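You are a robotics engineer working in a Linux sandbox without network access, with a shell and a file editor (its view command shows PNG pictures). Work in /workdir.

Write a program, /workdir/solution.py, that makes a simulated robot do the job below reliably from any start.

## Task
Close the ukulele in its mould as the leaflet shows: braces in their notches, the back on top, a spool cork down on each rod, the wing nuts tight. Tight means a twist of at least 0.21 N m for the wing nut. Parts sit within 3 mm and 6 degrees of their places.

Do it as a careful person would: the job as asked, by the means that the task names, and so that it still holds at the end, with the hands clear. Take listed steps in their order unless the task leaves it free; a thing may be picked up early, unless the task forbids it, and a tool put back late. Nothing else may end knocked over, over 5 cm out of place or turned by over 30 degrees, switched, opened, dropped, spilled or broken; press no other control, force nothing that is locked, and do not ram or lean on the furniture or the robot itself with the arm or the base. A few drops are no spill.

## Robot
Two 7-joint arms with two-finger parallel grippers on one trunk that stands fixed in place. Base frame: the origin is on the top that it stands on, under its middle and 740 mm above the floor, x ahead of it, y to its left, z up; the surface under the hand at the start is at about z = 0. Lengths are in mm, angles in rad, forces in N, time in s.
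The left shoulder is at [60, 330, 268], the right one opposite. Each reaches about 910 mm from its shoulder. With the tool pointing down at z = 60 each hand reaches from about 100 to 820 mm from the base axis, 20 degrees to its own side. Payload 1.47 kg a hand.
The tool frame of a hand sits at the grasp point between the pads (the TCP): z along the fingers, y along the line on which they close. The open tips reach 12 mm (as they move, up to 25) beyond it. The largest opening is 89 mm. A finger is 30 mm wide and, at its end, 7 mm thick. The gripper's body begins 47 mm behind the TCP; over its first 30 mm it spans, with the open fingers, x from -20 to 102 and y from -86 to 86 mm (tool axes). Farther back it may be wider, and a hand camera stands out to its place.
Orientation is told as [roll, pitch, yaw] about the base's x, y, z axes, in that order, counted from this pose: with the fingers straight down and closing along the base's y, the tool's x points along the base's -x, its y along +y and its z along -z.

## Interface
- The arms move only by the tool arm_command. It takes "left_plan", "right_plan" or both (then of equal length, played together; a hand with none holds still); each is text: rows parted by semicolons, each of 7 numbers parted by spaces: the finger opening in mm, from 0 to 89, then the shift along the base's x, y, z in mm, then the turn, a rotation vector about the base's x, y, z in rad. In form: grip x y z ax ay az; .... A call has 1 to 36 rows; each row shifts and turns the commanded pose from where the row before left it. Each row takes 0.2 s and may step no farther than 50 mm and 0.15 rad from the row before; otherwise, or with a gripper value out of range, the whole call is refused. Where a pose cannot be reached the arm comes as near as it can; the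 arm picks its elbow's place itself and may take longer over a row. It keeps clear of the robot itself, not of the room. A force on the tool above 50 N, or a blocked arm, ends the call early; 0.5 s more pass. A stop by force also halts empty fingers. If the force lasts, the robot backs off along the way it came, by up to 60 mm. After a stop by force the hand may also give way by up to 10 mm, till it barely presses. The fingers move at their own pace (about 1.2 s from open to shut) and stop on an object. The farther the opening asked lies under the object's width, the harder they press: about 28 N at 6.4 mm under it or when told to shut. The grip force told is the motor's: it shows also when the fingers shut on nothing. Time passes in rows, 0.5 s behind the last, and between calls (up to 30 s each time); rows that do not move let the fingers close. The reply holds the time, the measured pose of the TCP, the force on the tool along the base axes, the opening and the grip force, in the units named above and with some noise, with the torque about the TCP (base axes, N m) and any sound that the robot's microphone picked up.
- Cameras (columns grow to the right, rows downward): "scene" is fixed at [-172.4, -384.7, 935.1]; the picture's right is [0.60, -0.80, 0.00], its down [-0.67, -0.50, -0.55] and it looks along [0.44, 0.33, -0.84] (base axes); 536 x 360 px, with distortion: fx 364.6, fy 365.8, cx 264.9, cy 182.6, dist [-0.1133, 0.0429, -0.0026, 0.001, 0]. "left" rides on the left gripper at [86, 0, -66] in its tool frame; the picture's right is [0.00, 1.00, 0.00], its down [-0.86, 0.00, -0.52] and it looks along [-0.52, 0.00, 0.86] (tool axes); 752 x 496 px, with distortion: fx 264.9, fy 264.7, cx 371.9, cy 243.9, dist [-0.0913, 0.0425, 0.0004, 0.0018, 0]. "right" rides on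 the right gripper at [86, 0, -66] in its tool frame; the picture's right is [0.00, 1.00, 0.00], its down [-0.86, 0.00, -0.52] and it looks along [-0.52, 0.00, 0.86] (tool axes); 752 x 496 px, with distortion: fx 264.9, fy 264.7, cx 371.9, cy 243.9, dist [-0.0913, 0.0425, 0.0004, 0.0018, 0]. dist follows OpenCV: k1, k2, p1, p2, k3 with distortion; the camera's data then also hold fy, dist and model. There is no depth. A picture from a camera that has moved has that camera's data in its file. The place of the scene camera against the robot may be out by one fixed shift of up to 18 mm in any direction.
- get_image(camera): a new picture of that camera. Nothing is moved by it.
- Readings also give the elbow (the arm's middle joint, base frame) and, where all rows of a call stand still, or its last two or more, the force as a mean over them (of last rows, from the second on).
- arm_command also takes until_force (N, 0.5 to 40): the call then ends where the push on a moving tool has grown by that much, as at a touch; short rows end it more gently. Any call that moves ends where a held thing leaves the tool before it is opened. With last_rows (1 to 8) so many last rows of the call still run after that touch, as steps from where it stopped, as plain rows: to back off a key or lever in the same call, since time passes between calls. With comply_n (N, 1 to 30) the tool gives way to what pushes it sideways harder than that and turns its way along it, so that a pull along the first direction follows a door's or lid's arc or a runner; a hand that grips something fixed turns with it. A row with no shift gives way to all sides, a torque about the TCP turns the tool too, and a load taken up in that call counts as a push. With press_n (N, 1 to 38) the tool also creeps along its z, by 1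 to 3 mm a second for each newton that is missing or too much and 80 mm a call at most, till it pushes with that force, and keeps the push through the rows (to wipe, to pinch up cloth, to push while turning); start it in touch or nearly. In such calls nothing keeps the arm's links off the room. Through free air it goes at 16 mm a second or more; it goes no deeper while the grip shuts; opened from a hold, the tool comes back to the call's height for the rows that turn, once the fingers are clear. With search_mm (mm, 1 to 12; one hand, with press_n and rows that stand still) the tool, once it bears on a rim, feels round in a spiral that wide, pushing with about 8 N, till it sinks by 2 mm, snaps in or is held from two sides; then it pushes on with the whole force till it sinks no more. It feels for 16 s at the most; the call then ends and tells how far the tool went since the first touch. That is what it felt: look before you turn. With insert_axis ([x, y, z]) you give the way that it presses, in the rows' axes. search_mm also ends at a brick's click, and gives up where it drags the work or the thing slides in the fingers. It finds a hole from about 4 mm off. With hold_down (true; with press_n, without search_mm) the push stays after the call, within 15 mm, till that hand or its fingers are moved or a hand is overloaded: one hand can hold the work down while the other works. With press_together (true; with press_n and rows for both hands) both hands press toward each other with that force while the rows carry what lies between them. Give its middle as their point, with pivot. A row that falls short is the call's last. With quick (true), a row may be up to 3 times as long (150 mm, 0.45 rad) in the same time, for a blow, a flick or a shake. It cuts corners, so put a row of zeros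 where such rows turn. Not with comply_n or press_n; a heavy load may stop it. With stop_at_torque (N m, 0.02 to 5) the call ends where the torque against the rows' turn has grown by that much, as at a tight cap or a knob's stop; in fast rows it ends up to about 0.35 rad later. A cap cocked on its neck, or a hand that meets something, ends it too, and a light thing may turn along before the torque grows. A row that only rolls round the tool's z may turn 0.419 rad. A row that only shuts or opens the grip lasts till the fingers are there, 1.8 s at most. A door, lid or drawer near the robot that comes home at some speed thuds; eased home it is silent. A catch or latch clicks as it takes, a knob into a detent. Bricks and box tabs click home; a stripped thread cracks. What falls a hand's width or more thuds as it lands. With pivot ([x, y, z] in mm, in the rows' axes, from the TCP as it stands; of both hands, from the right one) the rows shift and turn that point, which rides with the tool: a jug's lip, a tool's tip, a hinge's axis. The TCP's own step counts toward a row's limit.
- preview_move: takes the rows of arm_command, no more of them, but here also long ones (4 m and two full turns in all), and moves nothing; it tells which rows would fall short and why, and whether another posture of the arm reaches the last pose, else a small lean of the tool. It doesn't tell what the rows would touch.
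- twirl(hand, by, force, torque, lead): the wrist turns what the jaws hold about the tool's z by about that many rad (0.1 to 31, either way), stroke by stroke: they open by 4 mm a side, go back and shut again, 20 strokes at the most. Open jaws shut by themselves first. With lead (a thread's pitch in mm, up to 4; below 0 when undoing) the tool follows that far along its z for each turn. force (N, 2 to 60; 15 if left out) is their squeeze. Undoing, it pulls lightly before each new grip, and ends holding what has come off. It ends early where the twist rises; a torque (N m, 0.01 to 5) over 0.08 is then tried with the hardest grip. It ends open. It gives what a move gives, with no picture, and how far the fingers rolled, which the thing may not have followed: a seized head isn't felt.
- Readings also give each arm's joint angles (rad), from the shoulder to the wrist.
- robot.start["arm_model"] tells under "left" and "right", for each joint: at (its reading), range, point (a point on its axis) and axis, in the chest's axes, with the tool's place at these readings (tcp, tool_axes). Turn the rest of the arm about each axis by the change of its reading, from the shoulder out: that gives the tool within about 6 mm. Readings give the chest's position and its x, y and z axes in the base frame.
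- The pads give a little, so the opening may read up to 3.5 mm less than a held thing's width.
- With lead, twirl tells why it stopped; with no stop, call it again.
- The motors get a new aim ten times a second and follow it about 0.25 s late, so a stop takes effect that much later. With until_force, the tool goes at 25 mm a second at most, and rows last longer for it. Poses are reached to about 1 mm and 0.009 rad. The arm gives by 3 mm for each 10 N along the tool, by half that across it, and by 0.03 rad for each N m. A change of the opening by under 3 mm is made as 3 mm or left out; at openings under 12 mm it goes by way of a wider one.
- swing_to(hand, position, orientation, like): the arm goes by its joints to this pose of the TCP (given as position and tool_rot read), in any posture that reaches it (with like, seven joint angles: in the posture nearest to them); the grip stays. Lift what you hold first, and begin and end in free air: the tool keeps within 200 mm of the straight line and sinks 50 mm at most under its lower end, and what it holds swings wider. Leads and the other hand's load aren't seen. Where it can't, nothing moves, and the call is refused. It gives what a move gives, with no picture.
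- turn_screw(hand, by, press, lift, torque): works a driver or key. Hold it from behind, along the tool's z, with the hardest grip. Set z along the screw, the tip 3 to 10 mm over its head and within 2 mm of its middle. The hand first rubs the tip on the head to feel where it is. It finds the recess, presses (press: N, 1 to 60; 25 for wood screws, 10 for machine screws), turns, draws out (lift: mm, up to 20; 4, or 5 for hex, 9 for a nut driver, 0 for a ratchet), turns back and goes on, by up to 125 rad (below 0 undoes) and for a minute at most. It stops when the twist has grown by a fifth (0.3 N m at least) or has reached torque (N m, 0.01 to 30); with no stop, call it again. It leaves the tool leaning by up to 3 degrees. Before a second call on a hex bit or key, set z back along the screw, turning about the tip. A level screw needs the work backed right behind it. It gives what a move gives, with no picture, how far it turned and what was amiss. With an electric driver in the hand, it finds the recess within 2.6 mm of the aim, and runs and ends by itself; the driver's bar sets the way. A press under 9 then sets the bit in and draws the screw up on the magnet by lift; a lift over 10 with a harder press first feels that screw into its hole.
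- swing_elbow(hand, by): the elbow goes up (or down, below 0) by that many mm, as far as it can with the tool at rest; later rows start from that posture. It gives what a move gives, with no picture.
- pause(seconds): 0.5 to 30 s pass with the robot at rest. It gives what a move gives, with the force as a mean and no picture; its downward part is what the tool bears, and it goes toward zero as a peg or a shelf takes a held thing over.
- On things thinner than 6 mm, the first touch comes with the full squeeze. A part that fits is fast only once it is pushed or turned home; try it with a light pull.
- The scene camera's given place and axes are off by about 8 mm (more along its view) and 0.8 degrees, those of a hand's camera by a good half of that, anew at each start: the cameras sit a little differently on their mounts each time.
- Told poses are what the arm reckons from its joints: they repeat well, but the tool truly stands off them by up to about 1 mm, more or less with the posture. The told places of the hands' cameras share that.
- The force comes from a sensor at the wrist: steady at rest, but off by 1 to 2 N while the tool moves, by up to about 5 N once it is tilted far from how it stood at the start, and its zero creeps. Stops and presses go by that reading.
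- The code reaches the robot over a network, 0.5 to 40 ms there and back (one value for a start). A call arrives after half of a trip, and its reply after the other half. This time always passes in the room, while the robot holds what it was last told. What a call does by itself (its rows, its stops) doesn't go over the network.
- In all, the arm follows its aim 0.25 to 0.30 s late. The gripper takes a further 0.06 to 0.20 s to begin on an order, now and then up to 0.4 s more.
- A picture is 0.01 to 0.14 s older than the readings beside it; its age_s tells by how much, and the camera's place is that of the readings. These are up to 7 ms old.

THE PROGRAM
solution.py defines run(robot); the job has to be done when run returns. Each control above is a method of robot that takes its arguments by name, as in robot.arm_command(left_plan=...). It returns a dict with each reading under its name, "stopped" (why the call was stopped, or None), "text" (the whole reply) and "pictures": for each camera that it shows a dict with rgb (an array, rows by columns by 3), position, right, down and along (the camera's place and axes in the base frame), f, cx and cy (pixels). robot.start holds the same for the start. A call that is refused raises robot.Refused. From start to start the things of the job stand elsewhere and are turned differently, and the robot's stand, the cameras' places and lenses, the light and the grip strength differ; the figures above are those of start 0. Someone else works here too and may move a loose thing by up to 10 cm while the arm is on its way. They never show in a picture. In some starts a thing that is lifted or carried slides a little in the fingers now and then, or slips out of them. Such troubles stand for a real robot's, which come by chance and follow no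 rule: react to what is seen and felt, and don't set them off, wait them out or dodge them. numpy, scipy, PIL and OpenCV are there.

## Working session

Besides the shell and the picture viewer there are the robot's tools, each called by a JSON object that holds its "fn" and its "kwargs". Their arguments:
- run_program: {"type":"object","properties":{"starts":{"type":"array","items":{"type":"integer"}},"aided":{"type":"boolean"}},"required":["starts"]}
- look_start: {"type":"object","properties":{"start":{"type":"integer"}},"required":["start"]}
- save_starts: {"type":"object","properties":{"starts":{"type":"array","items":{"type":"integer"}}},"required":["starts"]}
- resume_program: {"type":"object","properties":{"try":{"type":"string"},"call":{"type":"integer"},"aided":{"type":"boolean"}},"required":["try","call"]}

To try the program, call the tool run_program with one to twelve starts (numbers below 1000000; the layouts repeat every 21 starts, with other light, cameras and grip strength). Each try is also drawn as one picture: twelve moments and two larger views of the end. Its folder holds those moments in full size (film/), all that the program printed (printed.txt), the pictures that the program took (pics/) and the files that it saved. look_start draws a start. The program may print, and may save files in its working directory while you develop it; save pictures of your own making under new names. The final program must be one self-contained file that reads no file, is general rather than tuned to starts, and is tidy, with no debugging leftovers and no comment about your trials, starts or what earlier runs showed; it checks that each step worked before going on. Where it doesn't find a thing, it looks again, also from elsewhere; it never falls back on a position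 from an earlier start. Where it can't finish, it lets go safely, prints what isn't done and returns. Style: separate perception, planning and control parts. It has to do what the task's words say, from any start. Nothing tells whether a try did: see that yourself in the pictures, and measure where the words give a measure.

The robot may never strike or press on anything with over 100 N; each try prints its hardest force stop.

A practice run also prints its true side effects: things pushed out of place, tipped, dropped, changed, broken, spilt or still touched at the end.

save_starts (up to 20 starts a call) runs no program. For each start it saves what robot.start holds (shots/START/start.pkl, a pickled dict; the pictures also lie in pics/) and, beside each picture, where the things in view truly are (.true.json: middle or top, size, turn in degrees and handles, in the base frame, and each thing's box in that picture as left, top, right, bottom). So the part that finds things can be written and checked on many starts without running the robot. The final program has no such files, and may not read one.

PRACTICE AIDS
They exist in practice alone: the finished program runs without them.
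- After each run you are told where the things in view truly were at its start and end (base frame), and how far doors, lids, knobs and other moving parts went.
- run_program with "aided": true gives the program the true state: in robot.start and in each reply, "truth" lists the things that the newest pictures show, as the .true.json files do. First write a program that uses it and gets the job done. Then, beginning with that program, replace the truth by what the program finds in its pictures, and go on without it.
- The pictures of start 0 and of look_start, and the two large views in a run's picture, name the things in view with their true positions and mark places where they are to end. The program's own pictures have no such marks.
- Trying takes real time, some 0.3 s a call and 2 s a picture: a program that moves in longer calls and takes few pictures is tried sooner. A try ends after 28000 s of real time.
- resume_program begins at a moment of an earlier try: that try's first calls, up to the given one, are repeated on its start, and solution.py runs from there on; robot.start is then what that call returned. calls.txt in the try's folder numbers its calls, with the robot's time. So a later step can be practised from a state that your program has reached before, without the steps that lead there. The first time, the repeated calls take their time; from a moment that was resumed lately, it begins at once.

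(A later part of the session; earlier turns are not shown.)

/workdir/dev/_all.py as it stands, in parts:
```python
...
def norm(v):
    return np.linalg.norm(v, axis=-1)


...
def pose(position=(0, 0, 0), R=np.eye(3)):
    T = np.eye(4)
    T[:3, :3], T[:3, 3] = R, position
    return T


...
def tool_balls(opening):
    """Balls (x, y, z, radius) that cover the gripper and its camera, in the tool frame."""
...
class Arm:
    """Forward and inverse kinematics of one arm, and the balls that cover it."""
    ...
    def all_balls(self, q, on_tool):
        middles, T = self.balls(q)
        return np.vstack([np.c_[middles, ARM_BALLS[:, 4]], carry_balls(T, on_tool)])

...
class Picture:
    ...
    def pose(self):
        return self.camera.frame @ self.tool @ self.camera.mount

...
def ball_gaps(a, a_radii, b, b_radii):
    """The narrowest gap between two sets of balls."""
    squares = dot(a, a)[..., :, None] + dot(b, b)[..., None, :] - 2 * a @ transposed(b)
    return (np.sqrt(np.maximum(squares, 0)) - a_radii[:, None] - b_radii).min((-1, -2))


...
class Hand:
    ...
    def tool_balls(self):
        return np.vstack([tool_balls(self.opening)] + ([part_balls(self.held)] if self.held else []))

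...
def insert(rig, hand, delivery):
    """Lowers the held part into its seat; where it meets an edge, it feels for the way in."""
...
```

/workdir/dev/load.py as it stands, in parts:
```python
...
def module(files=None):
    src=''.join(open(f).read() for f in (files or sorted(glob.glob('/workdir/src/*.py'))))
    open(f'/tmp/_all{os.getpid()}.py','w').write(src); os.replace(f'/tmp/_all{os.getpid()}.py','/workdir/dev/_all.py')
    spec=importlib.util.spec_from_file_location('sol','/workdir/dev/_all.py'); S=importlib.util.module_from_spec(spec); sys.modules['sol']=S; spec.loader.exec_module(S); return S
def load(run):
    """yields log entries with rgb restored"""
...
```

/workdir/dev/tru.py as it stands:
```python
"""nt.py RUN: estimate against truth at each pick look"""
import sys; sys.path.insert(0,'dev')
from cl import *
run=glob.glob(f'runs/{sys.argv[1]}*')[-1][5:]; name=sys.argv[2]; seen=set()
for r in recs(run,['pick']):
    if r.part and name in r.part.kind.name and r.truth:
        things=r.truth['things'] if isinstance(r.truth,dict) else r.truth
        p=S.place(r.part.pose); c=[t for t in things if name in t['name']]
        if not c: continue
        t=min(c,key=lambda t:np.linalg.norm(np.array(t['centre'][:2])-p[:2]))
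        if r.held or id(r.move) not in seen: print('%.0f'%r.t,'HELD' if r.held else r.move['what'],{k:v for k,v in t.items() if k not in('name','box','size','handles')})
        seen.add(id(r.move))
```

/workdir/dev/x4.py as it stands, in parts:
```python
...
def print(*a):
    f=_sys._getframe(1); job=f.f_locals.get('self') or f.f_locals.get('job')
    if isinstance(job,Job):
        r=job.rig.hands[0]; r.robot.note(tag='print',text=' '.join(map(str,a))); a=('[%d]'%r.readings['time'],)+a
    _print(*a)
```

```bash
cd /workdir; cat dev/x5.py; cat dev/p3.py; cat dev/mkres.py; cat dev/dry.py
```

```text
# experiment: nut rests
def run(robot):
    job=Job(robot); rig=job.rig; rig.explore()
    P=job.planner(job.steps[3]); ms=[m for m in (P.move(p,1) for p in job.loose_parts(job.steps[3])) if m]
    m=min(ms,key=lambda m:m.cost); hand=rig.hand_of(m.reach)
    for _ in range(3):
        if pick(rig,hand,m): break
        m=job.planner(job.steps[3]).move(m.part,1); hand=rig.hand_of(m.reach)
    depot=place(m.delivery.laid.spot); _print('depot',depot.round(),hand.name,'room',rig.space.clearance(depot+Z).round())
    def goto(T,hover=70):
        q,c=rig.lone_mover(hand).postures([shift(z=hover)@T,T],tool_balls(40),margin=3)
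        if not len(c): raise Trouble('no posture')
        rig.go(hand,q[(c+.1*rig.mover(hand).travel(hand.joints,q)).argmin()],hover*Z)
    def best_yaw(f):
        mv=rig.lone_mover(hand); out=[]
        for y in np.radians(range(0,360,20)):
            T=f(y); q,c=mv.postures([shift(z=70)@T,T],tool_balls(40),margin=3); b=tool_balls(40); b=b[b[:,3]>BLADE]
            if len(c) and mv.tool_gap(T,b)>0: out.append((c[0]-min(mv.tool_gap(shift(z=15)@T,b),30)/10,y))
        if not out: raise Trouble('no yaw')
        return f(min(out)[1])
    def truth(at):
        th=robot.log[-1][2].get('truth') or []; th=th['things'] if isinstance(th,dict) else th
        t=min((t for t in th if 'nut' in t['name']),key=lambda t:norm(np.array(t['centre'][:2])-at[:2]),default=None)
        return t and ('U' if t['tilt']<20 else 'T' if t['tilt']>110 else 'L%d'%-t['foot_top_z'][0])+'@%d'%norm(np.array(t['centre'][:2])-at[:2])
    def see(at,pics):
        f=find_parts(NUT,pics,around(at,60,1),rig.floor,lambda q:True)
        if not f: raise Trouble('not found')
        return min(f,key=lambda q:norm(place(q.spot)-at))
    def over(part,y,low,width,roll=0.):   # camera on the wing side
        s=rig.floor.spot(NUT,part.spot); return s@shift(0,y,low)@turn(Y,roll)@pinch(0,0,0,math.pi/2,0,width)
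    def examine(at):
        hand.set_grip(47); goto(best_yaw(lambda y:pinch(*at[:2],30,y,0,33))); p=rig.look(hand); t=truth(at); part=see(at,[p])
        goto(over(part,-12,30,33)); p2=rig.look(hand); hand.move_to(over(part,-12,42,33)); return see(place(part.spot),[p,p2,rig.look(hand)]),t
    def take(part,low,roll=0.,feel=False):
        T=over(part,-12,low,32.6,roll)
        if feel:
            hand.feel_down(shift(z=12)@T,shift(z=-5)@T,step=2,force=2.5); hand.move_to(shift(z=1.5+low)@hand.pose)
        else: hand.move_to(T,step=8)
        hand.set_grip(0); o=hand.opening; hand.rise(60); rig.look(hand); return '%.1f/%.1f'%(o,hand.opening)
    def set_down(pitch,how,height=0):
        # the wing edge's middle (tool x=-8) goes over the depot
        c=np.array((-8,0,finger_reach(32.6)-1.2)); f=lambda y:(lambda R:shift(*(depot+(0,0,height)-carry(R,c)))@R)(tool_pose((0,0,0),y,pitch))
        T=best_yaw(f); goto(T)
        if how=='drop': hand.move_to(shift(z=15)@T); hand.feel_down(T,step=3,force=3)
        else:
            hand.move_to(shift(z=15)@T); hand.feel_down(shift(z=-8)@T,step=2,force=2.5)
            if how=='free': hand.move_to(shift(z=1.2)@hand.pose)
        z=place(hand.pose)[2]-place(T)[2]; o=hand.opening; hand.set_grip(47); hand.rise(50); return 'dz%.1f o%.0f'%(z,o)
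    hand.held=None; last='carry free '+set_down(0,'free',2); at=depot; n=dict(U=0,L=0,T=0,R=int(rig.mould[0,3])%5); t0=hand.readings['time']
    while hand.readings['time']<t0+620:
        try:
            part,t=examine(at); _print(last,'->',t,part.rest); at=place(part.spot); k='ULTRR'[part.rest]; n[k]+=1; i=n[k]; last=k+' ?'
            if k=='U':
                T=over(part,-12,13,10); hand.set_grip(10); hand.move_to(shift(z=40)@T); T=T@shift(12); hand.move_to(T,step=10); hand.move_to(T@shift(-26),step=3); hand.rise(40); last='U push'
            elif k=='L':
                how=('press','free','press')[i%3]; last='L %s '%how+take(part,1.3); last+=' '+set_down(0,how,2); at=depot
            elif k=='T':
                last='T '+take(part,1.3); at=depot
                if i%2: last+=' drop88 '+set_down(1.53,'drop',52)
                else: last+=' to90 '+set_down(.54,'free',6.5)
            else:
                v=i%5; s=1 if part.rest==3 else -1
                if v==0: last='R ontable '+take(part,0.0,feel=True)
                elif v==1:
                    hand.set_grip(20); T=over(part,-12,8.0,20); hand.move_to(shift(z=9)@T); hand.move_to(T,step=1); hand.move_to(shift(z=3)@T,step=.5); hand.rise(30); last='R level'
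                elif v==2:
                    hand.set_grip(20); T=over(part,-12,8.0,20); hand.move_to(shift(z=9)@T); hand.move_to(T,step=1)
                    d=place(over(part,-12,1.3,32.6))[2]-place(T)[2]
                    hand.call('arm_command',**{hand.name+'_plan':'40 0 0 0 0 0 0; 40 0 0 0 0 0 0; 40 0 0 0 0 0 0; 40 0 0 %.2f 0 0 0; 40 0 0 0 0 0 0; 0 0 0 0 0 0 0; 0 0 0 0 0 0 0'%d}); hand.grip=0; hand.told_aim=shift(z=d)@hand.told_aim
                    o=hand.opening; hand.rise(60); rig.look(hand); last='R level+take %.1f/%.1f'%(o,hand.opening)
                elif v==3:
                    hand.set_grip(20); T=over(part,-17.5,4.8,20); hand.move_to(shift(z=12)@T); hand.feel_down(T,step=1,force=4); hand.rise(30); last='R tip'
                else: last='R toolroll '+take(part,0.0,roll=-s*.17,feel=True)
                if v in(0,2,4):
                    if hand.opening>5: last+=' stand '+set_down(1.08,'press',14); at=depot
                    else: hand.set_grip(47)
        except Trouble as e:
            _print(last,'!!',e); hand.set_grip(47); rig.back_out(hand); n['err']=n.get('err',0)+1
            if n['err']>4: return
import sys; sys.path.insert(0,'dev')
from p2 import *
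a=list(map(int,sys.argv[1:]))
for n,x,y in zip(a[::3],a[1::3],a[2::3]):
    rig,part,PL=setup(n,x,y); print(n,part.kind.name,S.place(part.pose),np.degrees(S.heading(part.pose)),part.rest); rows=[]
    for g in S.grasps_of(part.kind,part.rest):
        T=part.pose@g.tool; c=PL.tightness(T[None],g.opening)[0]
        if not np.isfinite(c): continue
        for m in PL.movers:
            b=S.laden_balls(part.kind,g,g.opening); res=[]
            for z in (0,45,90):
                q=m.arm.postures(S.shift(z=z)@T); res.append(m.arm_gap(q,b).max() if len(q) else -999)
                if z==0: b0=m.arm_gap(q,S.tool_balls(g.opening)).max() if len(q) else -999
            rows.append((min(res),res,b0,'LR'[int(m.arm.points[0,1]<0)],S.place(g.tool).round(),np.degrees(np.arcsin(T[2,0])).round(),np.degrees(np.arctan2(-T[1,0],-T[0,0])).round(),c))
    for r in sorted(rows,key=lambda r:-r[0])[:6]: print(np.array(r[1]),round(r[2],1),*r[3:])
"""mkres.py RUN K [extra.py]: build a dev solution that resumes from snapshot K of a run"""
import sys,pickle,os
L=pickle.load(open(f'runs/{sys.argv[1]}/log.pkl','rb')); s=[l[1]['snap'] for l in L if l[0]=='note' and l[1].get('tag')=='snap'][int(sys.argv[2])]
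open('dev/_res.py','w').write('_SNAP=%r\ndef run(robot):\n    job=_restore(robot,_pk.loads(_SNAP))\n    try: job.work(); job.retire()\n    except Trouble as t: print("Giving up",t)\n'%pickle.dumps(s))
os.system('sh dev/mk.sh "dev/x4.py dev/_res.py %s"'%' '.join(sys.argv[3:])); print('resume try runs/%s call %d'%(sys.argv[1],s['call']))
"""dry.py N: runs the dev solution's job on a kinematic fake (no contact, stale pictures) to catch slips of the pen"""
import sys,pickle,importlib.util,numpy as np,glob,os,time
from scipy.spatial.transform import Rotation as Rot
spec=importlib.util.spec_from_file_location('sol','/workdir/solution.py'); S=importlib.util.module_from_spec(spec); sys.modules['sol']=S; spec.loader.exec_module(S)
n=int(sys.argv[1])
class F:
    class Refused(Exception): pass
    def __init__(s):
        s.start=pickle.load(open(f'/workdir/shots/{n%21}/start.pkl','rb')); s.st={k:v for k,v in s.start.items() if k!='pictures'}; s.tw=0; s.calls=0
    def H(s,h): return [x for x in job.rig.hands if x.name==h][0]
    def put(s,h,T):
        s.st[h+'_position']=S.place(T); s.st[h+'_tool_rot']=Rot.from_matrix((T@S.POINTING_DOWN)[:3,:3]).as_euler('xyz')
    def swing_to(s,hand,position,orientation,like):
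        s.st.update({hand+'_joint angles':like,hand+'_position':position,hand+'_tool_rot':orientation,'stopped':None}); return dict(s.st)
    def pause(s,seconds): return dict(s.st)
    def get_image(s,camera):
        H=s.H(camera); C=H.told_pose@H.camera.mount; return dict(pictures={camera:dict(s.start['pictures'][camera],position=C[:3,3],right=C[:3,0],down=C[:3,1],along=C[:3,2])})
    def arm_command(s,left_plan=None,right_plan=None,until_force=None,stop_at_torque=None,**kw):
        h='left' if left_plan else 'right'; H=s.H(h); rows=np.array([r.split() for r in (left_plan or right_plan).split(';')],float); T=H.told_aim; q=H.joints; s.st['stopped']=None
        assert len(rows)<=36 and (S.norm(rows[:,1:4])<=50).all() and all(S.norm(r[4:])<=(.419 if abs(S.unit(r[4:])@T[:3,2])>.99 else .15) for r in rows),rows
        for r in rows:
            T=S.pose(S.place(T)+r[1:4],Rot.from_rotvec(r[4:]).as_matrix()@T[:3,:3]); Q=H.arm.postures(T,margin=0.02)
            if len(Q): q=Q[S.norm(Q-q).argmin()]
        f=sys._getframe(1); names={}
        while f: names[f.f_code.co_name]=f.f_locals; f=f.f_back
        if until_force and ('insert' in names or 'start_nut' in names or 'lay' in names): T=S.shift(z=4)@T; s.st['stopped']='force'
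        if 'thread_holds' in names: T=H.told_pose
        if stop_at_torque and names.get('run_down',{}).get('_',9)>2: s.st['stopped']='torque'; T=T@S.turn(S.Z,-1); Q=H.arm.postures(T,margin=0.02); q=Q[S.norm(Q-q).argmin()]
        s.tw=s.tw-.9*rows[:,6].sum() if 'tighten' in names else 0
        s.st[h+'_ft_torque']=[0,0,s.tw]; s.st[h+'_mean force']=[0,0,-6 if rows[0,3]==2.5 else 0]
        g=rows[-1,0]
        if g>0: s.st[h+'_opening']=g
        elif 'close_on' in names: s.st[h+'_opening']=names['close_on']['grasp'].width
        elif not H.held: s.st[h+'_opening']=13.7
        s.put(h,T); s.st[h+'_joint angles']=q; return dict(s.st)
rob=S._Rec(F()); job=S.Job(rob); rig=job.rig
st=pickle.load(open(sorted(glob.glob(f'/workdir/runs/*_start{n}/state.pkl'))[-1],'rb'))
rig.mould,rig.bench.carved,rig.bench.mat_views=st['mould'],st['carved'],st['mat_views']
rig.parts=[S.Part(S._KINDS[k],T,r) for k,T,r,b in st['parts']]
for p in rig.parts: rig.bench.take_out(p,[])
rig.update_space()
_fit=S.fit; S.fit=lambda *a,**k:_fit(*a,**k)*0; _ag=S.agreement; S.agreement=lambda *a,**k:_ag(*a,**k)*0+.9
t=time.time(); job.work(); job.retire(); print('calls',len([l for l in rob.log if l[0]!='note']),'pics',sum(l[0]=='get_image' for l in rob.log),round(time.time()-t),'s')
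s=[l[1]['snap'] for l in rob.log if l[1].get('tag')=='snap'][3]; S._restore(S._Rec(F()),s); print(len(pickle.dumps(s)))
```

```bash
cd /workdir; export OMP_NUM_THREADS=1 OPENBLAS_NUM_THREADS=1; ls runs | tail -32 | tr '\n' ' '; cat > dev/mv.py <<'EOF'
"""mv.py RUNPREFIX: things whose true place changed while no hand was near"""
import sys,pickle,glob,numpy as np
for d in sorted(glob.glob(f'/workdir/runs/{sys.argv[1]}*')):
    L=pickle.load(open(d+'/log.pkl','rb')); last={}; t=0; tcp=[]; 
    for name,kw,r,_ in L:
        t=r.get('time',t)
        for h in('left','right'):
            if h+'_position' in r: tcp.append((t,*r[h+'_position']))
        tr=r.get('truth')
        if not tr or name not in('get_image','start'): continue
        th=tr['things'] if isinstance(tr,dict) else tr
        names=[x['name'] for x in th]
        for x in th:
            if names.count(x['name'])>1 and False: continue
            k=x['name']; c=np.array(x['centre'])
            if k in last:
                t0,c0=last[k]
                if np.linalg.norm(c-c0)>6:
                    T=np.array(tcp); T=T[T[:,0]>=t0-1]
                    dmin=np.linalg.norm(T[:,1:]-c0,axis=1).min()
                    if dmin>75: print(d[-11:],'%.0f-%.0f'%(t0,t),k,c0.round(),c.round(),'nearest %.0f'%dmin)
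            last[k]=(t,c)
    if d.endswith('43'): print(sorted(last))
EOF
python3 dev/mv.py 017 | head -40
```

```text
013_start36 013_start37 013_start38 013_start39 013_start40 013_start41 013_start42 014_start24 014_start25 014_start35 014_start42 015_start24 015_start25 015_start35 015_start42 016_start35 017_start43 017_start44 017_start45 017_start46 017_start47 017_start48 017_start49 017_start50 017_start51 017_start52 018_start53 018_start54 018_start55 018_start57 018_start58 018_start59 017_start43 0-0 clamp spool [  49. -186.    9.] [ 206. -261.    9.] nearest 478
017_start43 0-0 clamp spool [ 206. -261.    9.] [ 541. -328.    9.] nearest 376
017_start43 0-0 clamp spool [ 541. -328.    9.] [ 127. -244.    9.] nearest 356
017_start43 0-0 clamp spool [ 127. -244.    9.] [ 365. -160.    9.] nearest 423
017_start43 0-0 wing nut [ 298. -254.    7.] [ 443. -133.    7.] nearest 336
017_start43 0-0 wing nut [ 443. -133.    7.] [ 403. -229.    7.] nearest 325
017_start43 0-0 wing nut [ 403. -229.    7.] [ 285. -138.    7.] nearest 314
017_start43 0-0 wing nut [ 285. -138.    7.] [ 458. -208.    7.] nearest 346
017_start43 0-9 clamp spool [ 365. -160.    9.] [  49. -186.    9.] nearest 319
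017_start43 9-9 clamp spool [  49. -186.    9.] [ 206. -261.    9.] nearest 479
017_start43 9-9 clamp spool [ 206. -261.    9.] [ 541. -328.    9.] nearest 411
017_start43 9-9 clamp spool [ 541. -328.    9.] [ 127. -244.    9.] nearest 442
017_start43 9-9 clamp spool [ 127. -244.    9.] [ 365. -160.    9.] nearest 443
017_start43 0-9 wing nut [ 458. -208.    7.] [ 298. -254.    7.] nearest 317
017_start43 9-9 wing nut [ 298. -254.    7.] [ 443. -133.    7.] nearest 384
017_start43 9-9 wing nut [ 443. -133.    7.] [ 403. -229.    7.] nearest 364
017_start43 9-9 wing nut [ 403. -229.    7.] [ 285. -138.    7.] nearest 372
017_start43 9-9 wing nut [ 285. -138.    7.] [ 458. -208.    7.] nearest 366
017_start43 9-12 clamp spool [ 365. -160.    9.] [  49. -186.    9.] nearest 356
017_start43 12-12 clamp spool [  49. -186.    9.] [ 206. -261.    9.] nearest 479
017_start43 12-12 clamp spool [ 206. -261.    9.] [ 541. -328.    9.] nearest 411
017_start43 12-12 clamp spool [ 541. -328.    9.] [ 127. -244.    9.] nearest 442
017_start43 12-12 clamp spool [ 127. -244.    9.] [ 365. -160.    9.] nearest 443
017_start43 9-12 wing nut [ 458. -208.    7.] [ 298. -254.    7.] nearest 376
017_start43 12-12 wing nut [ 298. -254.    7.] [ 443. -133.    7.] nearest 384
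017_start43 12-12 wing nut [ 443. -133.    7.] [ 403. -229.    7.] nearest 365
017_start43 12-12 wing nut [ 403. -229.    7.] [ 285. -138.    7.] nearest 372
017_start43 12-12 wing nut [ 285. -138.    7.] [ 458. -208.    7.] nearest 366
017_start43 12-19 clamp spool [ 365. -160.    9.] [  49. -186.    9.] nearest 356
017_start43 19-19 clamp spool [  49. -186.    9.] [ 206. -261.    9.] nearest 583
017_start43 19-19 clamp spool [ 206. -261.    9.] [ 541. -328.    9.] nearest 473
017_start43 19-19 clamp spool [ 541. -328.    9.] [ 127. -244.    9.] nearest 418
017_start43 19-19 clamp spool [ 127. -244.    9.] [ 365. -160.    9.] nearest 519
017_start43 12-19 wing nut [ 458. -208.    7.] [ 298. -254.    7.] nearest 376
017_start43 19-19 wing nut [ 298. -254.    7.] [ 443. -133.    7.] nearest 451
017_start43 19-19 wing nut [ 443. -133.    7.] [ 403. -229.    7.] nearest 462
017_start43 19-19 wing nut [ 403. -229.    7.] [ 285. -138.    7.] nearest 459
017_start43 19-19 wing nut [ 285. -138.    7.] [ 458. -208.    7.] nearest 466
017_start43 19-21 clamp spool [ 365. -160.    9.] [  49. -186.    9.] nearest 421
017_start43 21-21 clamp spool [  49. -186.    9.] [ 206. -261.    9.] nearest 387Traceback (most recent call last):
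  File "/workdir/dev/mv.py", line 21, in <module>
    if dmin>75: print(d[-11:],'%.0f-%.0f'%(t0,t),k,c0.round(),c.round(),'nearest %.0f'%dmin)
                ~~~~~^^^^^^^^^^^^^^^^^^^^^^^^^^^^^^^^^^^^^^^^^^^^^^^^^^^^^^^^^^^^^^^^^^^^^^^
BrokenPipeError: [Errno 32] Broken pipe
```

```bash
cd /workdir; export OMP_NUM_THREADS=1 OPENBLAS_NUM_THREADS=1; cat > dev/mv.py <<'EOF'
"""mv.py RUNPREFIX: things that turn up at a new true place where no hand has been"""
import sys,pickle,glob,numpy as np
for d in sorted(glob.glob(f'/workdir/runs/{sys.argv[1]}*')):
    L=pickle.load(open(d+'/log.pkl','rb')); known={}; t=0; tcp=[]; first=True
    for name,kw,r,_ in L:
        t=r.get('time',t)
        if name=='note' and kw['tag']=='snap': first=False
        for h in('left','right'):
            if h+'_position' in r: tcp.append(r[h+'_position'])
        tr=r.get('truth')
        if not tr or name not in('get_image','start'): continue
        th=tr['things'] if isinstance(tr,dict) else tr
        for x in th:
            k=x['name']; c=np.array(x['centre']); K=known.setdefault(k,[])
            if not any(np.linalg.norm(c-c0)<6 for c0 in K):
                dmin=np.linalg.norm(np.array(tcp)-c,axis=1).min()
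                if dmin>60 and len(K)>=(5 if 'nut' in k or 'spool' in k else 1): print(d[-11:],'%.0f'%t,k,c.round(),'nearest hand %.0f'%dmin,'nearest old %.0f'%min(np.linalg.norm(c-c0) for c0 in K))
                K.append(c)
EOF
python3 dev/mv.py 01[4-8] | head -30
```

```text
014_start24 14 power valve [ 248. -339.   49.] nearest hand 303 nearest old 85
014_start24 14 small valve [ 248. -393.   43.] nearest hand 315 nearest old 170
014_start25 14 power valve [ 248. -239.   49.] nearest hand 314 nearest old 85
014_start25 14 small valve [ 248. -293.   43.] nearest hand 327 nearest old 170
014_start35 4 small valve [333.  57.  43.] nearest hand 317 nearest old 85
014_start35 35 power valve [248. 111.  49.] nearest hand 317 nearest old 85
014_start35 35 small valve [248.  57.  43.] nearest hand 331 nearest old 85
014_start42 15 power valve [ 198. -289.   49.] nearest hand 310 nearest old 85
014_start42 15 small valve [ 198. -343.   43.] nearest hand 333 nearest old 170
015_start24 14 power valve [ 248. -339.   49.] nearest hand 303 nearest old 85
015_start24 14 small valve [ 248. -393.   43.] nearest hand 314 nearest old 170
015_start25 14 power valve [ 248. -239.   49.] nearest hand 314 nearest old 85
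015_start25 14 small valve [ 248. -293.   43.] nearest hand 327 nearest old 170
015_start25 208 long brace [201.  25. 101.] nearest hand 73 nearest old 90
015_start25 220 long brace [100. -78.   7.] nearest hand 74 nearest old 142
015_start25 246 ukulele back [404. 432.  13.] nearest hand 88 nearest old 52
015_start25 256 ukulele back [435. 438.  13.] nearest hand 95 nearest old 32
015_start35 4 small valve [333.  57.  43.] nearest hand 317 nearest old 85
015_start35 16 power valve [248. 111.  49.] nearest hand 317 nearest old 85
015_start42 15 power valve [ 198. -289.   49.] nearest hand 310 nearest old 85
015_start42 15 small valve [ 198. -343.   43.] nearest hand 332 nearest old 170
017_start43 21 power valve [ 248. -339.   49.] nearest hand 303 nearest old 85
017_start43 21 small valve [ 248. -393.   43.] nearest hand 314 nearest old 170
017_start43 490 small valve [ 333. -393.   43.] nearest hand 223 nearest old 85
017_start44 22 power valve [ 248. -339.   49.] nearest hand 303 nearest old 85
017_start44 22 small valve [ 248. -393.   43.] nearest hand 314 nearest old 170
017_start44 614 wing nut [ 507. -167.    9.] nearest hand 71 nearest old 131
017_start45 14 power valve [ 248. -339.   49.] nearest hand 302 nearest old 85
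017_start45 14 small valve [ 248. -393.   43.] nearest hand 313 nearest old 170
017_start46 14 power valve [ 248. -239.   49.] nearest hand 318 nearest old 85
```

```bash
cd /workdir; export OMP_NUM_THREADS=1 OPENBLAS_NUM_THREADS=1; python3 dev/mv.py 01[4-8] | grep -v valve | head -30; python3 dev/lg.py 015_start25 | head -30; cat runs/015_start25/printed.txt | tail -8
```

```text
015_start25 208 long brace [201.  25. 101.] nearest hand 73 nearest old 90
015_start25 220 long brace [100. -78.   7.] nearest hand 74 nearest old 142
015_start25 246 ukulele back [404. 432.  13.] nearest hand 88 nearest old 52
015_start25 256 ukulele back [435. 438.  13.] nearest hand 95 nearest old 32
017_start44 614 wing nut [ 507. -167.    9.] nearest hand 71 nearest old 131
017_start47 328 clamp spool [ -5. 179.   9.] nearest hand 78 nearest old 50
017_start47 339 clamp spool [-34. 179.   9.] nearest hand 98 nearest old 29
017_start48 244 long brace [197.  54. 102.] nearest hand 66 nearest old 91
017_start50 171 long brace [  36. -156.    7.] nearest hand 83 nearest old 54
017_start50 182 long brace [  16. -169.    7.] nearest hand 100 nearest old 24
017_start50 658 wing nut [356. 232.   6.] nearest hand 63 nearest old 78
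017_start51 160 middle brace [119.  39.   7.] nearest hand 93 nearest old 91
107 snap0 short brace0 [ 309 -117] l c1.2 seat
157 snap1 middle brace0 [75 85] r c3.4 seat
188 snap2 long brace0 [196  26] l c9.1 carry
218 snap3 long brace0 [ 97 -79] l c1.0 seat
240 snap4 back0 [350 426] l c1.4 seat
251   !! the fingers missed the back
254 snap5 back0 [351 425] l c1.1 seat
256   !! the back is not where it was
266 snap6 back0 [433 438] l c0.9 seat
291 snap7 spool0 [ 388 -160] l c1.6 seat
316 snap8 spool0 [144 235] r c1.6 seat
349 snap9 spool0 [370 -66] r c1.2 seat
383 snap10 spool0 [ 583 -136] r c2.2 seat
410 snap11 spool0 [447 -51] r c1.3 seat
438 snap12 wing nut1 [ 437 -137] r c5.5 stand
462 snap13 wing nut0 [ 267 -109] l c0.7 seat
504   !! arm_command was refused: row 1 steps farther than a row can; nothing moved
508 snap14 wing nut1 [ 200 -141] l c7.4 stand
534 snap15 wing nut0 [307 411] l c1.6 seat
551   !! the left hand fell short: None
561 snap16 wing nut0 [407 411] l c0.7 seat
596   !! the wing nut does not take on its thread
607 snap17 wing nut0 [407 411] l c0.7 seat
643   !! the wing nut does not take on its thread
653 snap18 wing nut0 [407 411] l c0.7 seat
688   !! the wing nut does not take on its thread
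697 snap19 wing nut0 [407 411] l c0.7 seat
732   !! the wing nut does not take on its thread
742 snap20 wing nut0 [407 411] l c0.7 seat
777   !! the wing nut does not take on its thread
[955] the wing nut does not take on its thread
[1000] the wing nut does not take on its thread
[1045] the wing nut does not take on its thread
[1090] the wing nut does not take on its thread
[1136] the wing nut does not take on its thread
[1136] Giving up: the wing nut does not take on its thread
[1136] Not in place: wing nut, wing nut, wing nut, wing nut, wing nut
real s 2102 cpu 71
```

```bash
cd /workdir; export OMP_NUM_THREADS=1 OPENBLAS_NUM_THREADS=1; python3 dev/lg.py 017_start47 318 345 | cut -c1-150; python3 dev/lg.py 017_start50 163 190| cut -c1-150;  python3 dev/lg.py 017_start51 146 166| cut -c1-150; python3 dev/tru.py 017_start47 spool | head -5
```

```text
320.1 l swi  -> [142.2 172.5 239.4] y1.90 o54.4 F[ 0.3  0.5 -0.3] Tz0.01 
321.8 l swi  -> [  6.8 240.4 319.9] y0.87 o54.4 F[ 0.1  0.5 -0.6] Tz-0.01 
323.1 l swi  -> [-165.3  200.   398.5] y0.52 o54.4 F[ 0.1  0.4 -0.3] Tz0.00 
324.7 r swi  -> [373.1 -22.5 238.3] y-1.45 o54.8 F[-0.3  0.   0. ] Tz0.03 
326.7 r swi  -> [ 45.1 177.6 118.1] y0.69 o54.8 F[ 0.2 -0.4  0.4] Tz0.02 
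   look pick 189
328.0 r arm 2 g55 d[ -1.6  -0.6 -47.3] a-0.00  -> [ 43.5 177.3  69.6] y0.69 o54.8 F[-0.2 -0.1  0.3] Tz0.00 
   look pick 191
330.4 r arm 5 g55 d[-0.6  0.1 43.9] a0.00 until=15 -> [ 43.6 177.1 114.6] y0.69 o54.8 F[-0.2 -0.4  0. ] Tz0.00 
332.3 r swi  -> [417.3  28.7 228.7] y-0.87 o54.8 F[-0.4 -0.3  0.3] Tz0.01 
334.6 r swi  -> [ 440.5 -330.3  397.8] y3.14 o54.8 F[ 0.2 -0.1  0.1] Tz0.00 
336.8 l swi  -> [ 38.7 194.8 333.3] y0.30 o54.4 F[-0.2  0.2 -0.4] Tz0.00 
338.8 l swi  -> [155.  178.2 222.7] y-0.00 o54.4 F[ 0.   0.4 -0.3] Tz0.02 
   look view 197
342.9 l swi  -> [ 35.4 202.3 166.7] y1.64 o54.4 F[-0.2  0.3 -0.4] Tz-0.01 
165.1 r swi  -> [-129.1 -659.4  397.7] y1.05 o88.8 F[ 0.1 -0.2  0.2] Tz0.01 
167.3 l swi  -> [215.2 -83.7 153.8] y0.66 o24.0 F[-0.3 -0.1  0.4] Tz-0.01 
169.5 l swi  -> [  81.1 -125.3  118. ] y1.64 o24.0 F[0.1 0.1 0.3] Tz0.01 
   look pick 82
170.8 l arm 2 g24 d[  0.5   0.4 -48.6] a0.00  -> [  80.8 -124.9   69. ] y1.64 o24.0 F[ 0.1 -0.1  0.3] Tz0.00 
   look pick 84
173.4 l arm 5 g24 d[-0.4 -0.3 44.8] a-0.00 until=15 -> [  80.4 -124.6  114.1] y1.64 o24.0 F[0.  0.  0.2] Tz0.00 
175.4 l swi  -> [439.9 330.7 398.3] y3.14 o24.0 F[ 0.3 -0.2  0.1] Tz0.01 
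178.8 r swi  -> [ 369.3 -453.   358.4] y-2.28 o88.8 F[0.3 0.  0.4] Tz0.00 
181.8 r swi  -> [ 191.2 -124.7  222.9] y-0.00 o88.8 F[0.6 0.1 0.2] Tz0.01 
   look view 89
183.6 r swi  -> [ 111.6 -103.1  245.4] y-0.09 o88.8 F[ 0.2 -0.1  0.3] Tz0.01 
   look view 91
184 snap2 middle brace0 [ 225 -108] l c2.7 seat
185.8 l arm 1 g16 d[0. 0. 0.] a0.00  -> [439.9 329.7 397.7] y3.14 o16.0 F[0.1 0.  0.3] Tz0.00 
188.8 r swi  -> [ 320.3 -330.6  398.4] y3.14 o88.8 F[0.3 0.3 0.1] Tz0.00 
146.0 r swi  -> [126.6 129.4 117.4] y-1.30 o23.9 F[ 0.4 -0.1  0. ] Tz0.00 
   look pick 67
147.1 r arm 2 g24 d[ -1.    0.1 -47.5] a0.00  -> [125.2 130.5  70.2] y-1.30 o23.9 F[ 0.2 -0.1  0.3] Tz0.00 
   look pick 69
149.6 r arm 9 g24 d[ -0.3  -0.2 -42.1] a0.00 until=4 -> [125.1 129.7  28.2] y-1.30 o23.9 F[ 0.2 -0.1  0.4] Tz0.01 
150.7 r arm 1 g0 d[0. 0. 0.] a0.00  -> [125.1 129.7  28.2] y-1.30 o0.0 F[ 0.3 -0.2  0.2] Tz0.01 
152.1 r arm 1 g24 d[0. 0. 0.] a0.00  -> [125.1 129.7  28.1] y-1.30 o23.9 F[ 0.2 -0.3  0.3] Tz0.00 
152   !! Trying again: the fingers missed the middle brace
155.7 r arm 8 g24 d[-0.   0.2 75.3] a-0.00 until=15 -> [124.9 129.2 103.1] y-1.30 o23.9 F[ 0.4 -0.1  0.1] Tz0.00 
156 snap1 middle brace0 [126 130] r c2.2 seat
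160.0 r swi  -> [124.3 129.4 119.7] y1.85 o23.9 F[ 0.3 -0.1  0.2] Tz0.00 
   look pick 75
164.1 r swi  -> [ 439.7 -330.3  398.1] y3.14 o23.9 F[0.2 0.2 0.2] Tz-0.01 
265 spool0 [517  82] l c0.7 seat {'centre': [515.0, 82.0, 9.0], 'yaw': 98.0, 'tilt': 0, 'foot_top_z': [0.0, 18.0]}
272 HELD {'centre': [515.0, 81.0, 99.0], 'yaw': 98.0, 'tilt': 0, 'foot_top_z': [90.0, 108.0]}
292 spool0 [584 -45] l c2.3 seat {'centre': [582.0, -44.0, 9.0], 'yaw': 144.0, 'tilt': 0, 'foot_top_z': [0.0, 18.0]}
299 HELD {'centre': [582.0, -45.0, 189.0], 'yaw': 143.0, 'tilt': 0, 'foot_top_z': [180.0, 198.0]}
327 spool0 [ 46 178] r c2.4 seat {'centre': [45.0, 177.0, 9.0], 'yaw': -151.0, 'tilt': 0, 'foot_top_z': [0.0, 18.0]}
```

```bash
cd /workdir; export OMP_NUM_THREADS=1 OPENBLAS_NUM_THREADS=1; cat > dev/fs.py <<'EOF'
"""fs.py PREFIX: calls that fell short or were refused, with the model's gaps"""
import sys; sys.path.insert(0,'dev')
from load import *
import re
S=module()
def gaps(arms,last,h,q=None):
    o='left' if h=='right' else 'right'; q=np.array(last[h+'_joint angles']) if q is None else q
    B=arms[h].all_balls(q,S.tool_balls(last[h+'_opening'])); O=arms[o].all_balls(np.array(last[o+'_joint angles']),S.tool_balls(last[o+'_opening'])); n=len(S.ARM_BALLS); link=arms[h].ball_links
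    g=lambda a,b:S.ball_gaps(a[:,:3],a[:,3],b[:,:3],b[:,3])
    A=B[:n][link>1]; T=B[n:]
    lim=np.minimum(q-arms[h].limits[:,0],arms[h].limits[:,1]-q)
    return 'post a%.0f t%.0f | other a%.0f t%.0f | own t%.0f w%.0f t3 %.0f t5 %.0f| lim j%d %.2f'%(g(A,S.CAMERA_POST),g(T,S.CAMERA_POST),g(A,O),g(T,O),g(T,B[:n][link<=2]),g(B[:n][link>=5],B[:n][link<=2]),g(T,B[:n][link==3]),g(T,B[:n][link==5]),lim.argmin()+1,lim.min())
for d in sorted(glob.glob(f'/workdir/runs/{sys.argv[1]}*')):
    L=pickle.load(open(d+'/log.pkl','rb')); last=dict(L[0][2]); arms={h:S.Arm(last['arm_model'][h],S.pose((0,0,268)),h=='left') for h in('left','right')}; k=0
    for name,kw,r,_ in L:
        if name in('note','start','get_image'): continue
        h=kw.get('hand') or ('left' if 'left_plan' in kw else 'right')
        if 'refused' in r:
            if name=='swing_to':
                q0=np.array(last[h+'_joint angles']); k+=1
                if k<5: print(d[-2:],'%.0f'%last['time'],h[0],'REF',np.array(last[h+'_position']).round(),np.array(kw['position']).round(),r['refused'][:110],'\n      end:',gaps(arms,last,h,np.array(kw['like'])))
            continue
        last.update(r)
        m=[s for s in r['text'].split('\n') if re.search('short|reach|could not|near',s)]
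        if m:
            k+=1
            if k<5: print(d[-2:],'%.0f'%last['time'],h[0],np.array(last[h+'_position']).round(),m[0][:150],'\n      ',gaps(arms,last,h))
EOF
python3 dev/fs.py 01[78] | cut -c1-230 | head -90
```

```text
43 422 l REF [204. 264. 264.] [128. 444. 278.] it found no way there; nothing moved 
      end: post a41 t365 | other a269 t587 | own t43 w105 t3 228 t5 42| lim j4 0.40
43 424 l REF [214. 364. 273.] [128. 444. 278.] it found no way there; nothing moved 
      end: post a41 t365 | other a269 t587 | own t43 w105 t3 228 t5 42| lim j4 0.40
43 426 l REF [186. 412. 284.] [128. 444. 278.] it found no way there; nothing moved 
      end: post a41 t365 | other a269 t587 | own t43 w105 t3 228 t5 42| lim j4 0.40
43 426 l REF [186. 412. 284.] [128. 444. 278.] it found no way there; nothing moved 
      end: post a41 t365 | other a269 t587 | own t43 w105 t3 228 t5 42| lim j4 0.40
45 408 r REF [ 335. -227.  116.] [402. 307. 120.] it found no way there; nothing moved 
      end: post a105 t278 | other a67 t120 | own t447 w233 t3 362 t5 42| lim j6 0.54
46 164 l REF [-224.   79.  689.] [-70. 105. 398.] it found no way there; nothing moved 
      end: post a47 t35 | other a355 t274 | own t212 w185 t3 285 t5 42| lim j1 0.97
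46 165 l REF [-145.   76.  535.] [-70. 105. 398.] it found no way there; nothing moved 
      end: post a47 t35 | other a355 t274 | own t212 w185 t3 285 t5 42| lim j1 0.97
46 165 l REF [-145.   76.  535.] [-77.  83. 457.] it found no way there; nothing moved 
      end: post a80 t35 | other a393 t296 | own t262 w191 t3 311 t5 42| lim j4 1.07
46 180 r REF [ 76.  82. 121.] [359. 216. 178.] it found no way there; nothing moved 
      end: post a118 t264 | other a103 t78 | own t449 w236 t3 361 t5 42| lim j6 0.92
47 751 r REF [ 72. 105. 116.] [442. 101. 120.] it found no way there; nothing moved 
      end: post a158 t230 | other a116 t162 | own t369 w184 t3 363 t5 42| lim j7 0.66
48 155 r [196. 316.  55.] right hand out of reach, approached as far as the arm can: row 5 (row 5: the arm would meet the robot's body; short by 5.0 mm and 0.0 rad) 
       post a59 t226 | other a42 t28 | own t458 w243 t3 366 t5 42| lim j7 0.33
48 200 r [196. 316.  56.] right hand out of reach, approached as far as the arm can: row 5 (row 5: the arm would meet the robot's body; short by 5.0 mm and 0.0 rad) 
       post a47 t226 | other a43 t29 | own t459 w244 t3 366 t5 42| lim j7 0.40
48 214 l REF [ 42. 261. 407.] [-70. 105. 398.] it found no way there; nothing moved 
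      end: post a47 t36 | other a74 t99 | own t212 w185 t3 285 t5 42| lim j1 0.97
48 215 l REF [ -8. 177. 432.] [-70. 105. 398.] it found no way there; nothing moved 
      end: post a47 t36 | other a74 t99 | own t212 w185 t3 285 t5 42| lim j1 0.97
49 214 l REF [-44. 303. 620.] [-70. 105. 398.] it found no way there; nothing moved 
      end: post a47 t35 | other a192 t220 | own t212 w186 t3 285 t5 42| lim j1 0.97
49 216 l REF [-44. 173. 542.] [-70. 105. 398.] it found no way there; nothing moved 
      end: post a47 t35 | other a193 t220 | own t212 w186 t3 285 t5 42| lim j1 0.97
49 217 l REF [-52. 139. 478.] [-70. 105. 398.] it found no way there; nothing moved 
      end: post a47 t35 | other a193 t220 | own t212 w186 t3 285 t5 42| lim j1 0.97
50 378 l REF [144.  15. 157.] [ 177. -309.  119.] it found no way there; nothing moved 
      end: post a58 t209 | other a32 t14 | own t440 w255 t3 356 t5 42| lim j7 0.61
50 380 l REF [ 218. -176.  150.] [ 177. -309.  119.] it found no way there; nothing moved 
      end: post a58 t209 | other a32 t14 | own t440 w255 t3 356 t5 42| lim j7 0.61
50 381 l REF [ 201. -199.   76.] [ 177. -309.  119.] it found no way there; nothing moved 
      end: post a58 t209 | other a32 t14 | own t440 w255 t3 356 t5 42| lim j7 0.61
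50 381 l REF [ 201. -199.   76.] [ 177. -309.  119.] it found no way there; nothing moved 
      end: post a58 t209 | other a32 t14 | own t440 w255 t3 356 t5 42| lim j7 0.61
51 134 l REF [440. 330. 398.] [140. 233. 525.] it found no way there; nothing moved 
      end: post a198 t160 | other a252 t147 | own t216 w221 t3 228 t5 42| lim j6 0.97
51 134 l REF [440. 330. 398.] [ 16. 208. 567.] it found no way there; nothing moved 
      end: post a224 t107 | other a298 t195 | own t241 w215 t3 263 t5 42| lim j2 0.94
51 207 l REF [-224.  258.  591.] [-70. 105. 398.] it found no way there; nothing moved 
      end: post a47 t36 | other a354 t274 | own t212 w185 t3 285 t5 42| lim j1 0.97
51 210 l REF [-299.  197.  846.] [-70. 105. 398.] it found no way there; nothing moved 
      end: post a47 t36 | other a354 t274 | own t212 w185 t3 285 t5 42| lim j1 0.97
53 268 l [506. 343.  76.] left hand out of reach, approached as far as the arm can: row 26 (row 26: joint 7 at its end (1 is at the shoulder); short by 1.0 mm and 0.087 rad) 
       post a91 t451 | other a233 t577 | own t307 w188 t3 282 t5 42| lim j7 -0.00
53 441 l REF [532. 390. 130.] [494. 360. 131.] it found no way there; nothing moved 
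      end: post a34 t396 | other a238 t582 | own t171 w91 t3 320 t5 42| lim j4 0.25
53 468 l REF [472. 351.  88.] [509. 346. 102.] it found no way there; nothing moved 
      end: post a166 t400 | other a390 t496 | own t294 w147 t3 356 t5 42| lim j7 0.46
53 499 l [507. 363.  76.] left hand out of reach, approached as far as the arm can: row 24 (row 24: joint 7 at its end (1 is at the shoulder); short by 1.0 mm and 0.105 rad) 
       post a259 t521 | other a465 t621 | own t235 w152 t3 251 t5 42| lim j7 -0.01
54 103 l REF [440. 330. 398.] [389. 520. 398.] it found no way there; nothing moved 
      end: post a183 t554 | other a39 t138 | own t323 w215 t3 311 t5 42| lim j4 1.30
54 104 l REF [432. 390. 420.] [389. 520. 398.] it found no way there; nothing moved 
      end: post a183 t554 | other a40 t137 | own t323 w215 t3 311 t5 42| lim j4 1.30
54 105 l REF [422. 414. 395.] [389. 520. 398.] it found no way there; nothing moved 
      end: post a183 t554 | other a40 t137 | own t323 w215 t3 311 t5 42| lim j4 1.30
55 317 r [ 554. -285.   76.] right hand out of reach, approached as far as the arm can: row 26 (row 26: joint 7 at its end (1 is at the shoulder); short by 1.0 mm and 0.105 rad) 
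       post a99 t462 | other a235 t526 | own t326 w209 t3 266 t5 42| lim j7 -0.01
55 358 r [ 542. -268.   78.] right hand out of reach, approached as far as the arm can: row 26 (row 26: joint 7 at its end (1 is at the shoulder); short by 1.0 mm and 0.105 rad) 
       post a83 t443 | other a219 t512 | own t320 w204 t3 264 t5 42| lim j7 -0.01
55 401 r [ 528. -256.   76.] right hand out of reach, approached as far as the arm can: row 26 (row 26: joint 7 at its end (1 is at the shoulder); short by 2.0 mm and 0.14 rad) 
       post a78 t425 | other a204 t502 | own t305 w200 t3 247 t5 42| lim j7 -0.00
55 450 r [ 550. -281.   73.] right hand out of reach, approached as far as the arm can: row 16 (row 16: joint 7 at its end (1 is at the shoulder); short by 1.0 mm and 0.122 rad) 
       post a234 t515 | other a440 t530 | own t272 w176 t3 248 t5 42| lim j7 -0.01
57 335 r [ 341. -283.   72.] right hand out of reach, approached as far as the arm can: row 13 (row 13: the arm would meet the robot's body; short by 1.0 mm and 0.087 rad) 
       post a-4 t281 | other a245 t453 | own t107 w24 t3 286 t5 42| lim j7 -0.01
57 338 r [ 341. -283.   75.] right hand out of reach, approached as far as the arm can: row 1 (row 1: the arm would meet the robot's body; short by 5.0 mm and 0.0 rad) 
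       post a-3 t282 | other a246 t452 | own t105 w25 t3 285 t5 42| lim j7 -0.01
57 645 r [ 366. -260.   71.] right hand out of reach, approached as far as the arm can: row 13 (row 13: the arm would meet the robot's body; short by 1.0 mm and 0.105 rad) 
       post a-22 t287 | other a224 t444 | own t132 w44 t3 290 t5 42| lim j7 -0.01
57 647 r [ 366. -260.   74.] right hand out of reach, approached as far as the arm can: row 1 (row 1: the arm would meet the robot's body; short by 6.0 mm and 0.0 rad) 
       post a-21 t288 | other a225 t444 | own t130 w45 t3 289 t5 42| lim j7 -0.01
58 206 r [ 293. -118.   73.] right hand out of reach, approached as far as the arm can: row 19 (row 19: the arm would meet the robot's body; short by 1.0 mm and 0.07 rad) 
       post a-3 t159 | other a173 t382 | own t131 w46 t3 288 t5 42| lim j7 -0.01
58 208 r [ 293. -118.   85.] right hand out of reach, approached as far as the arm can: row 2 (row 2: the arm would meet the robot's body; short by 4.0 mm and 0.0 rad) 
       post a-4 t162 | other a173 t383 | own t125 w49 t3 280 t5 42| lim j7 -0.01
58 244 r [ 306. -146.   76.] right hand out of reach, approached as far as the arm can: row 24 (row 24: joint 2, 7 at its end (1 is at the shoulder); short by 2.0 mm and 0.105 rad 
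       post a258 t237 | other a438 t425 | own t181 w128 t3 201 t5 42| lim j7 -0.00
58 298 r [ 302. -136.   73.] right hand out of reach, approached as far as the arm can: row 20 (row 20: the arm would meet the robot's body; short by 1.0 mm and 0.122 rad) 
       post a-4 t173 | other a170 t396 | own t129 w42 t3 282 t5 42| lim j7 -0.01
59 181 l REF [ 67. 667.  86.] [ 46. 668. 131.] it found no way there; nothing moved 
      end: post a312 t574 | other a544 t830 | own t224 w204 t3 244 t5 42| lim j7 0.41
```

```bash
cd /workdir; export OMP_NUM_THREADS=1 OPENBLAS_NUM_THREADS=1; cat > dev/fs2.py <<'EOF'
import sys; sys.path.insert(0,'dev')
from load import *
import re
S=module()
def gaps(arms,last,h,q=None):
    o='left' if h=='right' else 'right'; q=np.array(last[h+'_joint angles']) if q is None else q
    B=arms[h].all_balls(q,S.tool_balls(last[h+'_opening'])); O=arms[o].all_balls(np.array(last[o+'_joint angles']),S.tool_balls(last[o+'_opening'])); n=len(S.ARM_BALLS); link=arms[h].ball_links
    g=lambda a,b:S.ball_gaps(a[:,:3],a[:,3],b[:,:3],b[:,3])
    A=B[:n][link>1]; T=B[n:]; F=O[:6]; M=O[6:]
    return dict(post_a=g(A,S.CAMERA_POST),post_t=g(T,S.CAMERA_POST),foot_a=g(A,F),foot_t=g(T,F),oth_a=g(A,M),oth_t=g(T,M),ownfoot_t=g(T,B[:6]),own2_t=g(T,B[6:n][link[6:]<=2]),own_w=g(B[:n][link>=5],B[:n][link<=2]))
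rows=[]
for d in sorted(glob.glob('/workdir/runs/01[2-8]*')):
    if not os.path.exists(d+'/log.pkl'): continue
    L=pickle.load(open(d+'/log.pkl','rb')); last=dict(L[0][2]); arms={h:S.Arm(last['arm_model'][h],S.pose((0,0,268)),h=='left') for h in('left','right')}; prev=None
    for name,kw,r,_ in L:
        if name in('note','start','get_image'): continue
        h=kw.get('hand') or ('left' if 'left_plan' in kw else 'right')
        if 'refused' in r:
            if name=='swing_to': rows.append(('ref',d[-11:],last['time'],np.array(kw['position']).round(),gaps(arms,last,h,np.array(kw['like']))))
            continue
        last.update(r); p=np.array(last[h+'_position'])
        if prev is not None and np.linalg.norm(p-prev)<3: continue
        prev=p
        rows.append(('short' if "robot's body" in r['text'] else 'ok',d[-11:],last['time'],p.round(),gaps(arms,last,h)))
for k in rows[0][4]:
    print(k)
    for tag in('ok','short','ref'):
        R=sorted([r for r in rows if r[0]==tag],key=lambda r:r[4][k]); out=[]; 
        for r in R:
            if r[4][k]<70 and all(np.linalg.norm(r[3]-o[3])>25 for o in out) and len(out)<5: out.append(r)
        print('   ',tag,' '.join('%.0f%s'%(r[4][k],str(r[3].astype(int).tolist()).replace(' ','')) for r in out))
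EOF
python3 dev/fs2.py
```

```text
post_a
    ok 8[55,-189,120] 13[56,-189,29] 14[109,124,28] 15[76,82,121] 16[76,83,31]
    short -22[366,-260,71] -5[303,-137,74] -4[341,-283,72] 35[196,314,57] 65[-121,-96,553]
    ref 34[494,360,131] 41[128,444,278] 47[-70,105,398] 47[-70,-105,398] 58[177,-309,119]
post_t
    ok 8[84,-2,102] 8[84,-2,71] 10[72,106,69] 11[71,106,26] 14[84,-2,30]
    short 40[-121,-96,553]
    ref 35[-70,-105,398] 35[-70,105,398] 35[-77,83,457]
foot_a
    ok 18[16,-181,28] 27[16,-181,71] 29[175,-256,27] 31[150,207,30] 31[196,314,103]
    short 28[196,314,57]
    ref 32[177,-309,119]
foot_t
    ok 19[177,-309,121] 19[152,206,29] 20[151,206,72] 20[177,-309,73] 20[177,-309,30]
    short 24[196,314,57]
    ref 14[177,-309,119]
oth_a
    ok 30[460,571,319] 32[406,-510,354] 33[175,-256,27] 33[292,-69,232] 35[234,42,218]
    short 57[196,316,56]
    ref 39[389,520,398] 55[177,-309,119] 67[402,307,120]
oth_t
    ok 28[186,-259,118] 34[356,-69,296] 39[292,-69,232] 41[210,-270,116] 41[491,203,303]
    short 67[196,316,55]
    ref 26[177,-309,119]
ownfoot_t
    ok 26[169,-339,264] 27[142,278,344] 31[100,-442,269] 34[16,-264,363] 35[7,240,320]
    short 
    ref 43[128,444,278]
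own2_t
    ok 30[136,-243,344] 30[169,-339,264] 31[82,236,344] 31[7,240,320] 32[16,-264,363]
    short 
    ref 48[128,444,278]
own_w
    ok 25[187,403,32] 40[186,405,74] 56[230,-46,37] 57[326,-289,28] 57[88,655,76]
    short 24[341,-283,72] 42[302,-136,73] 44[366,-260,71]
    ref 
```

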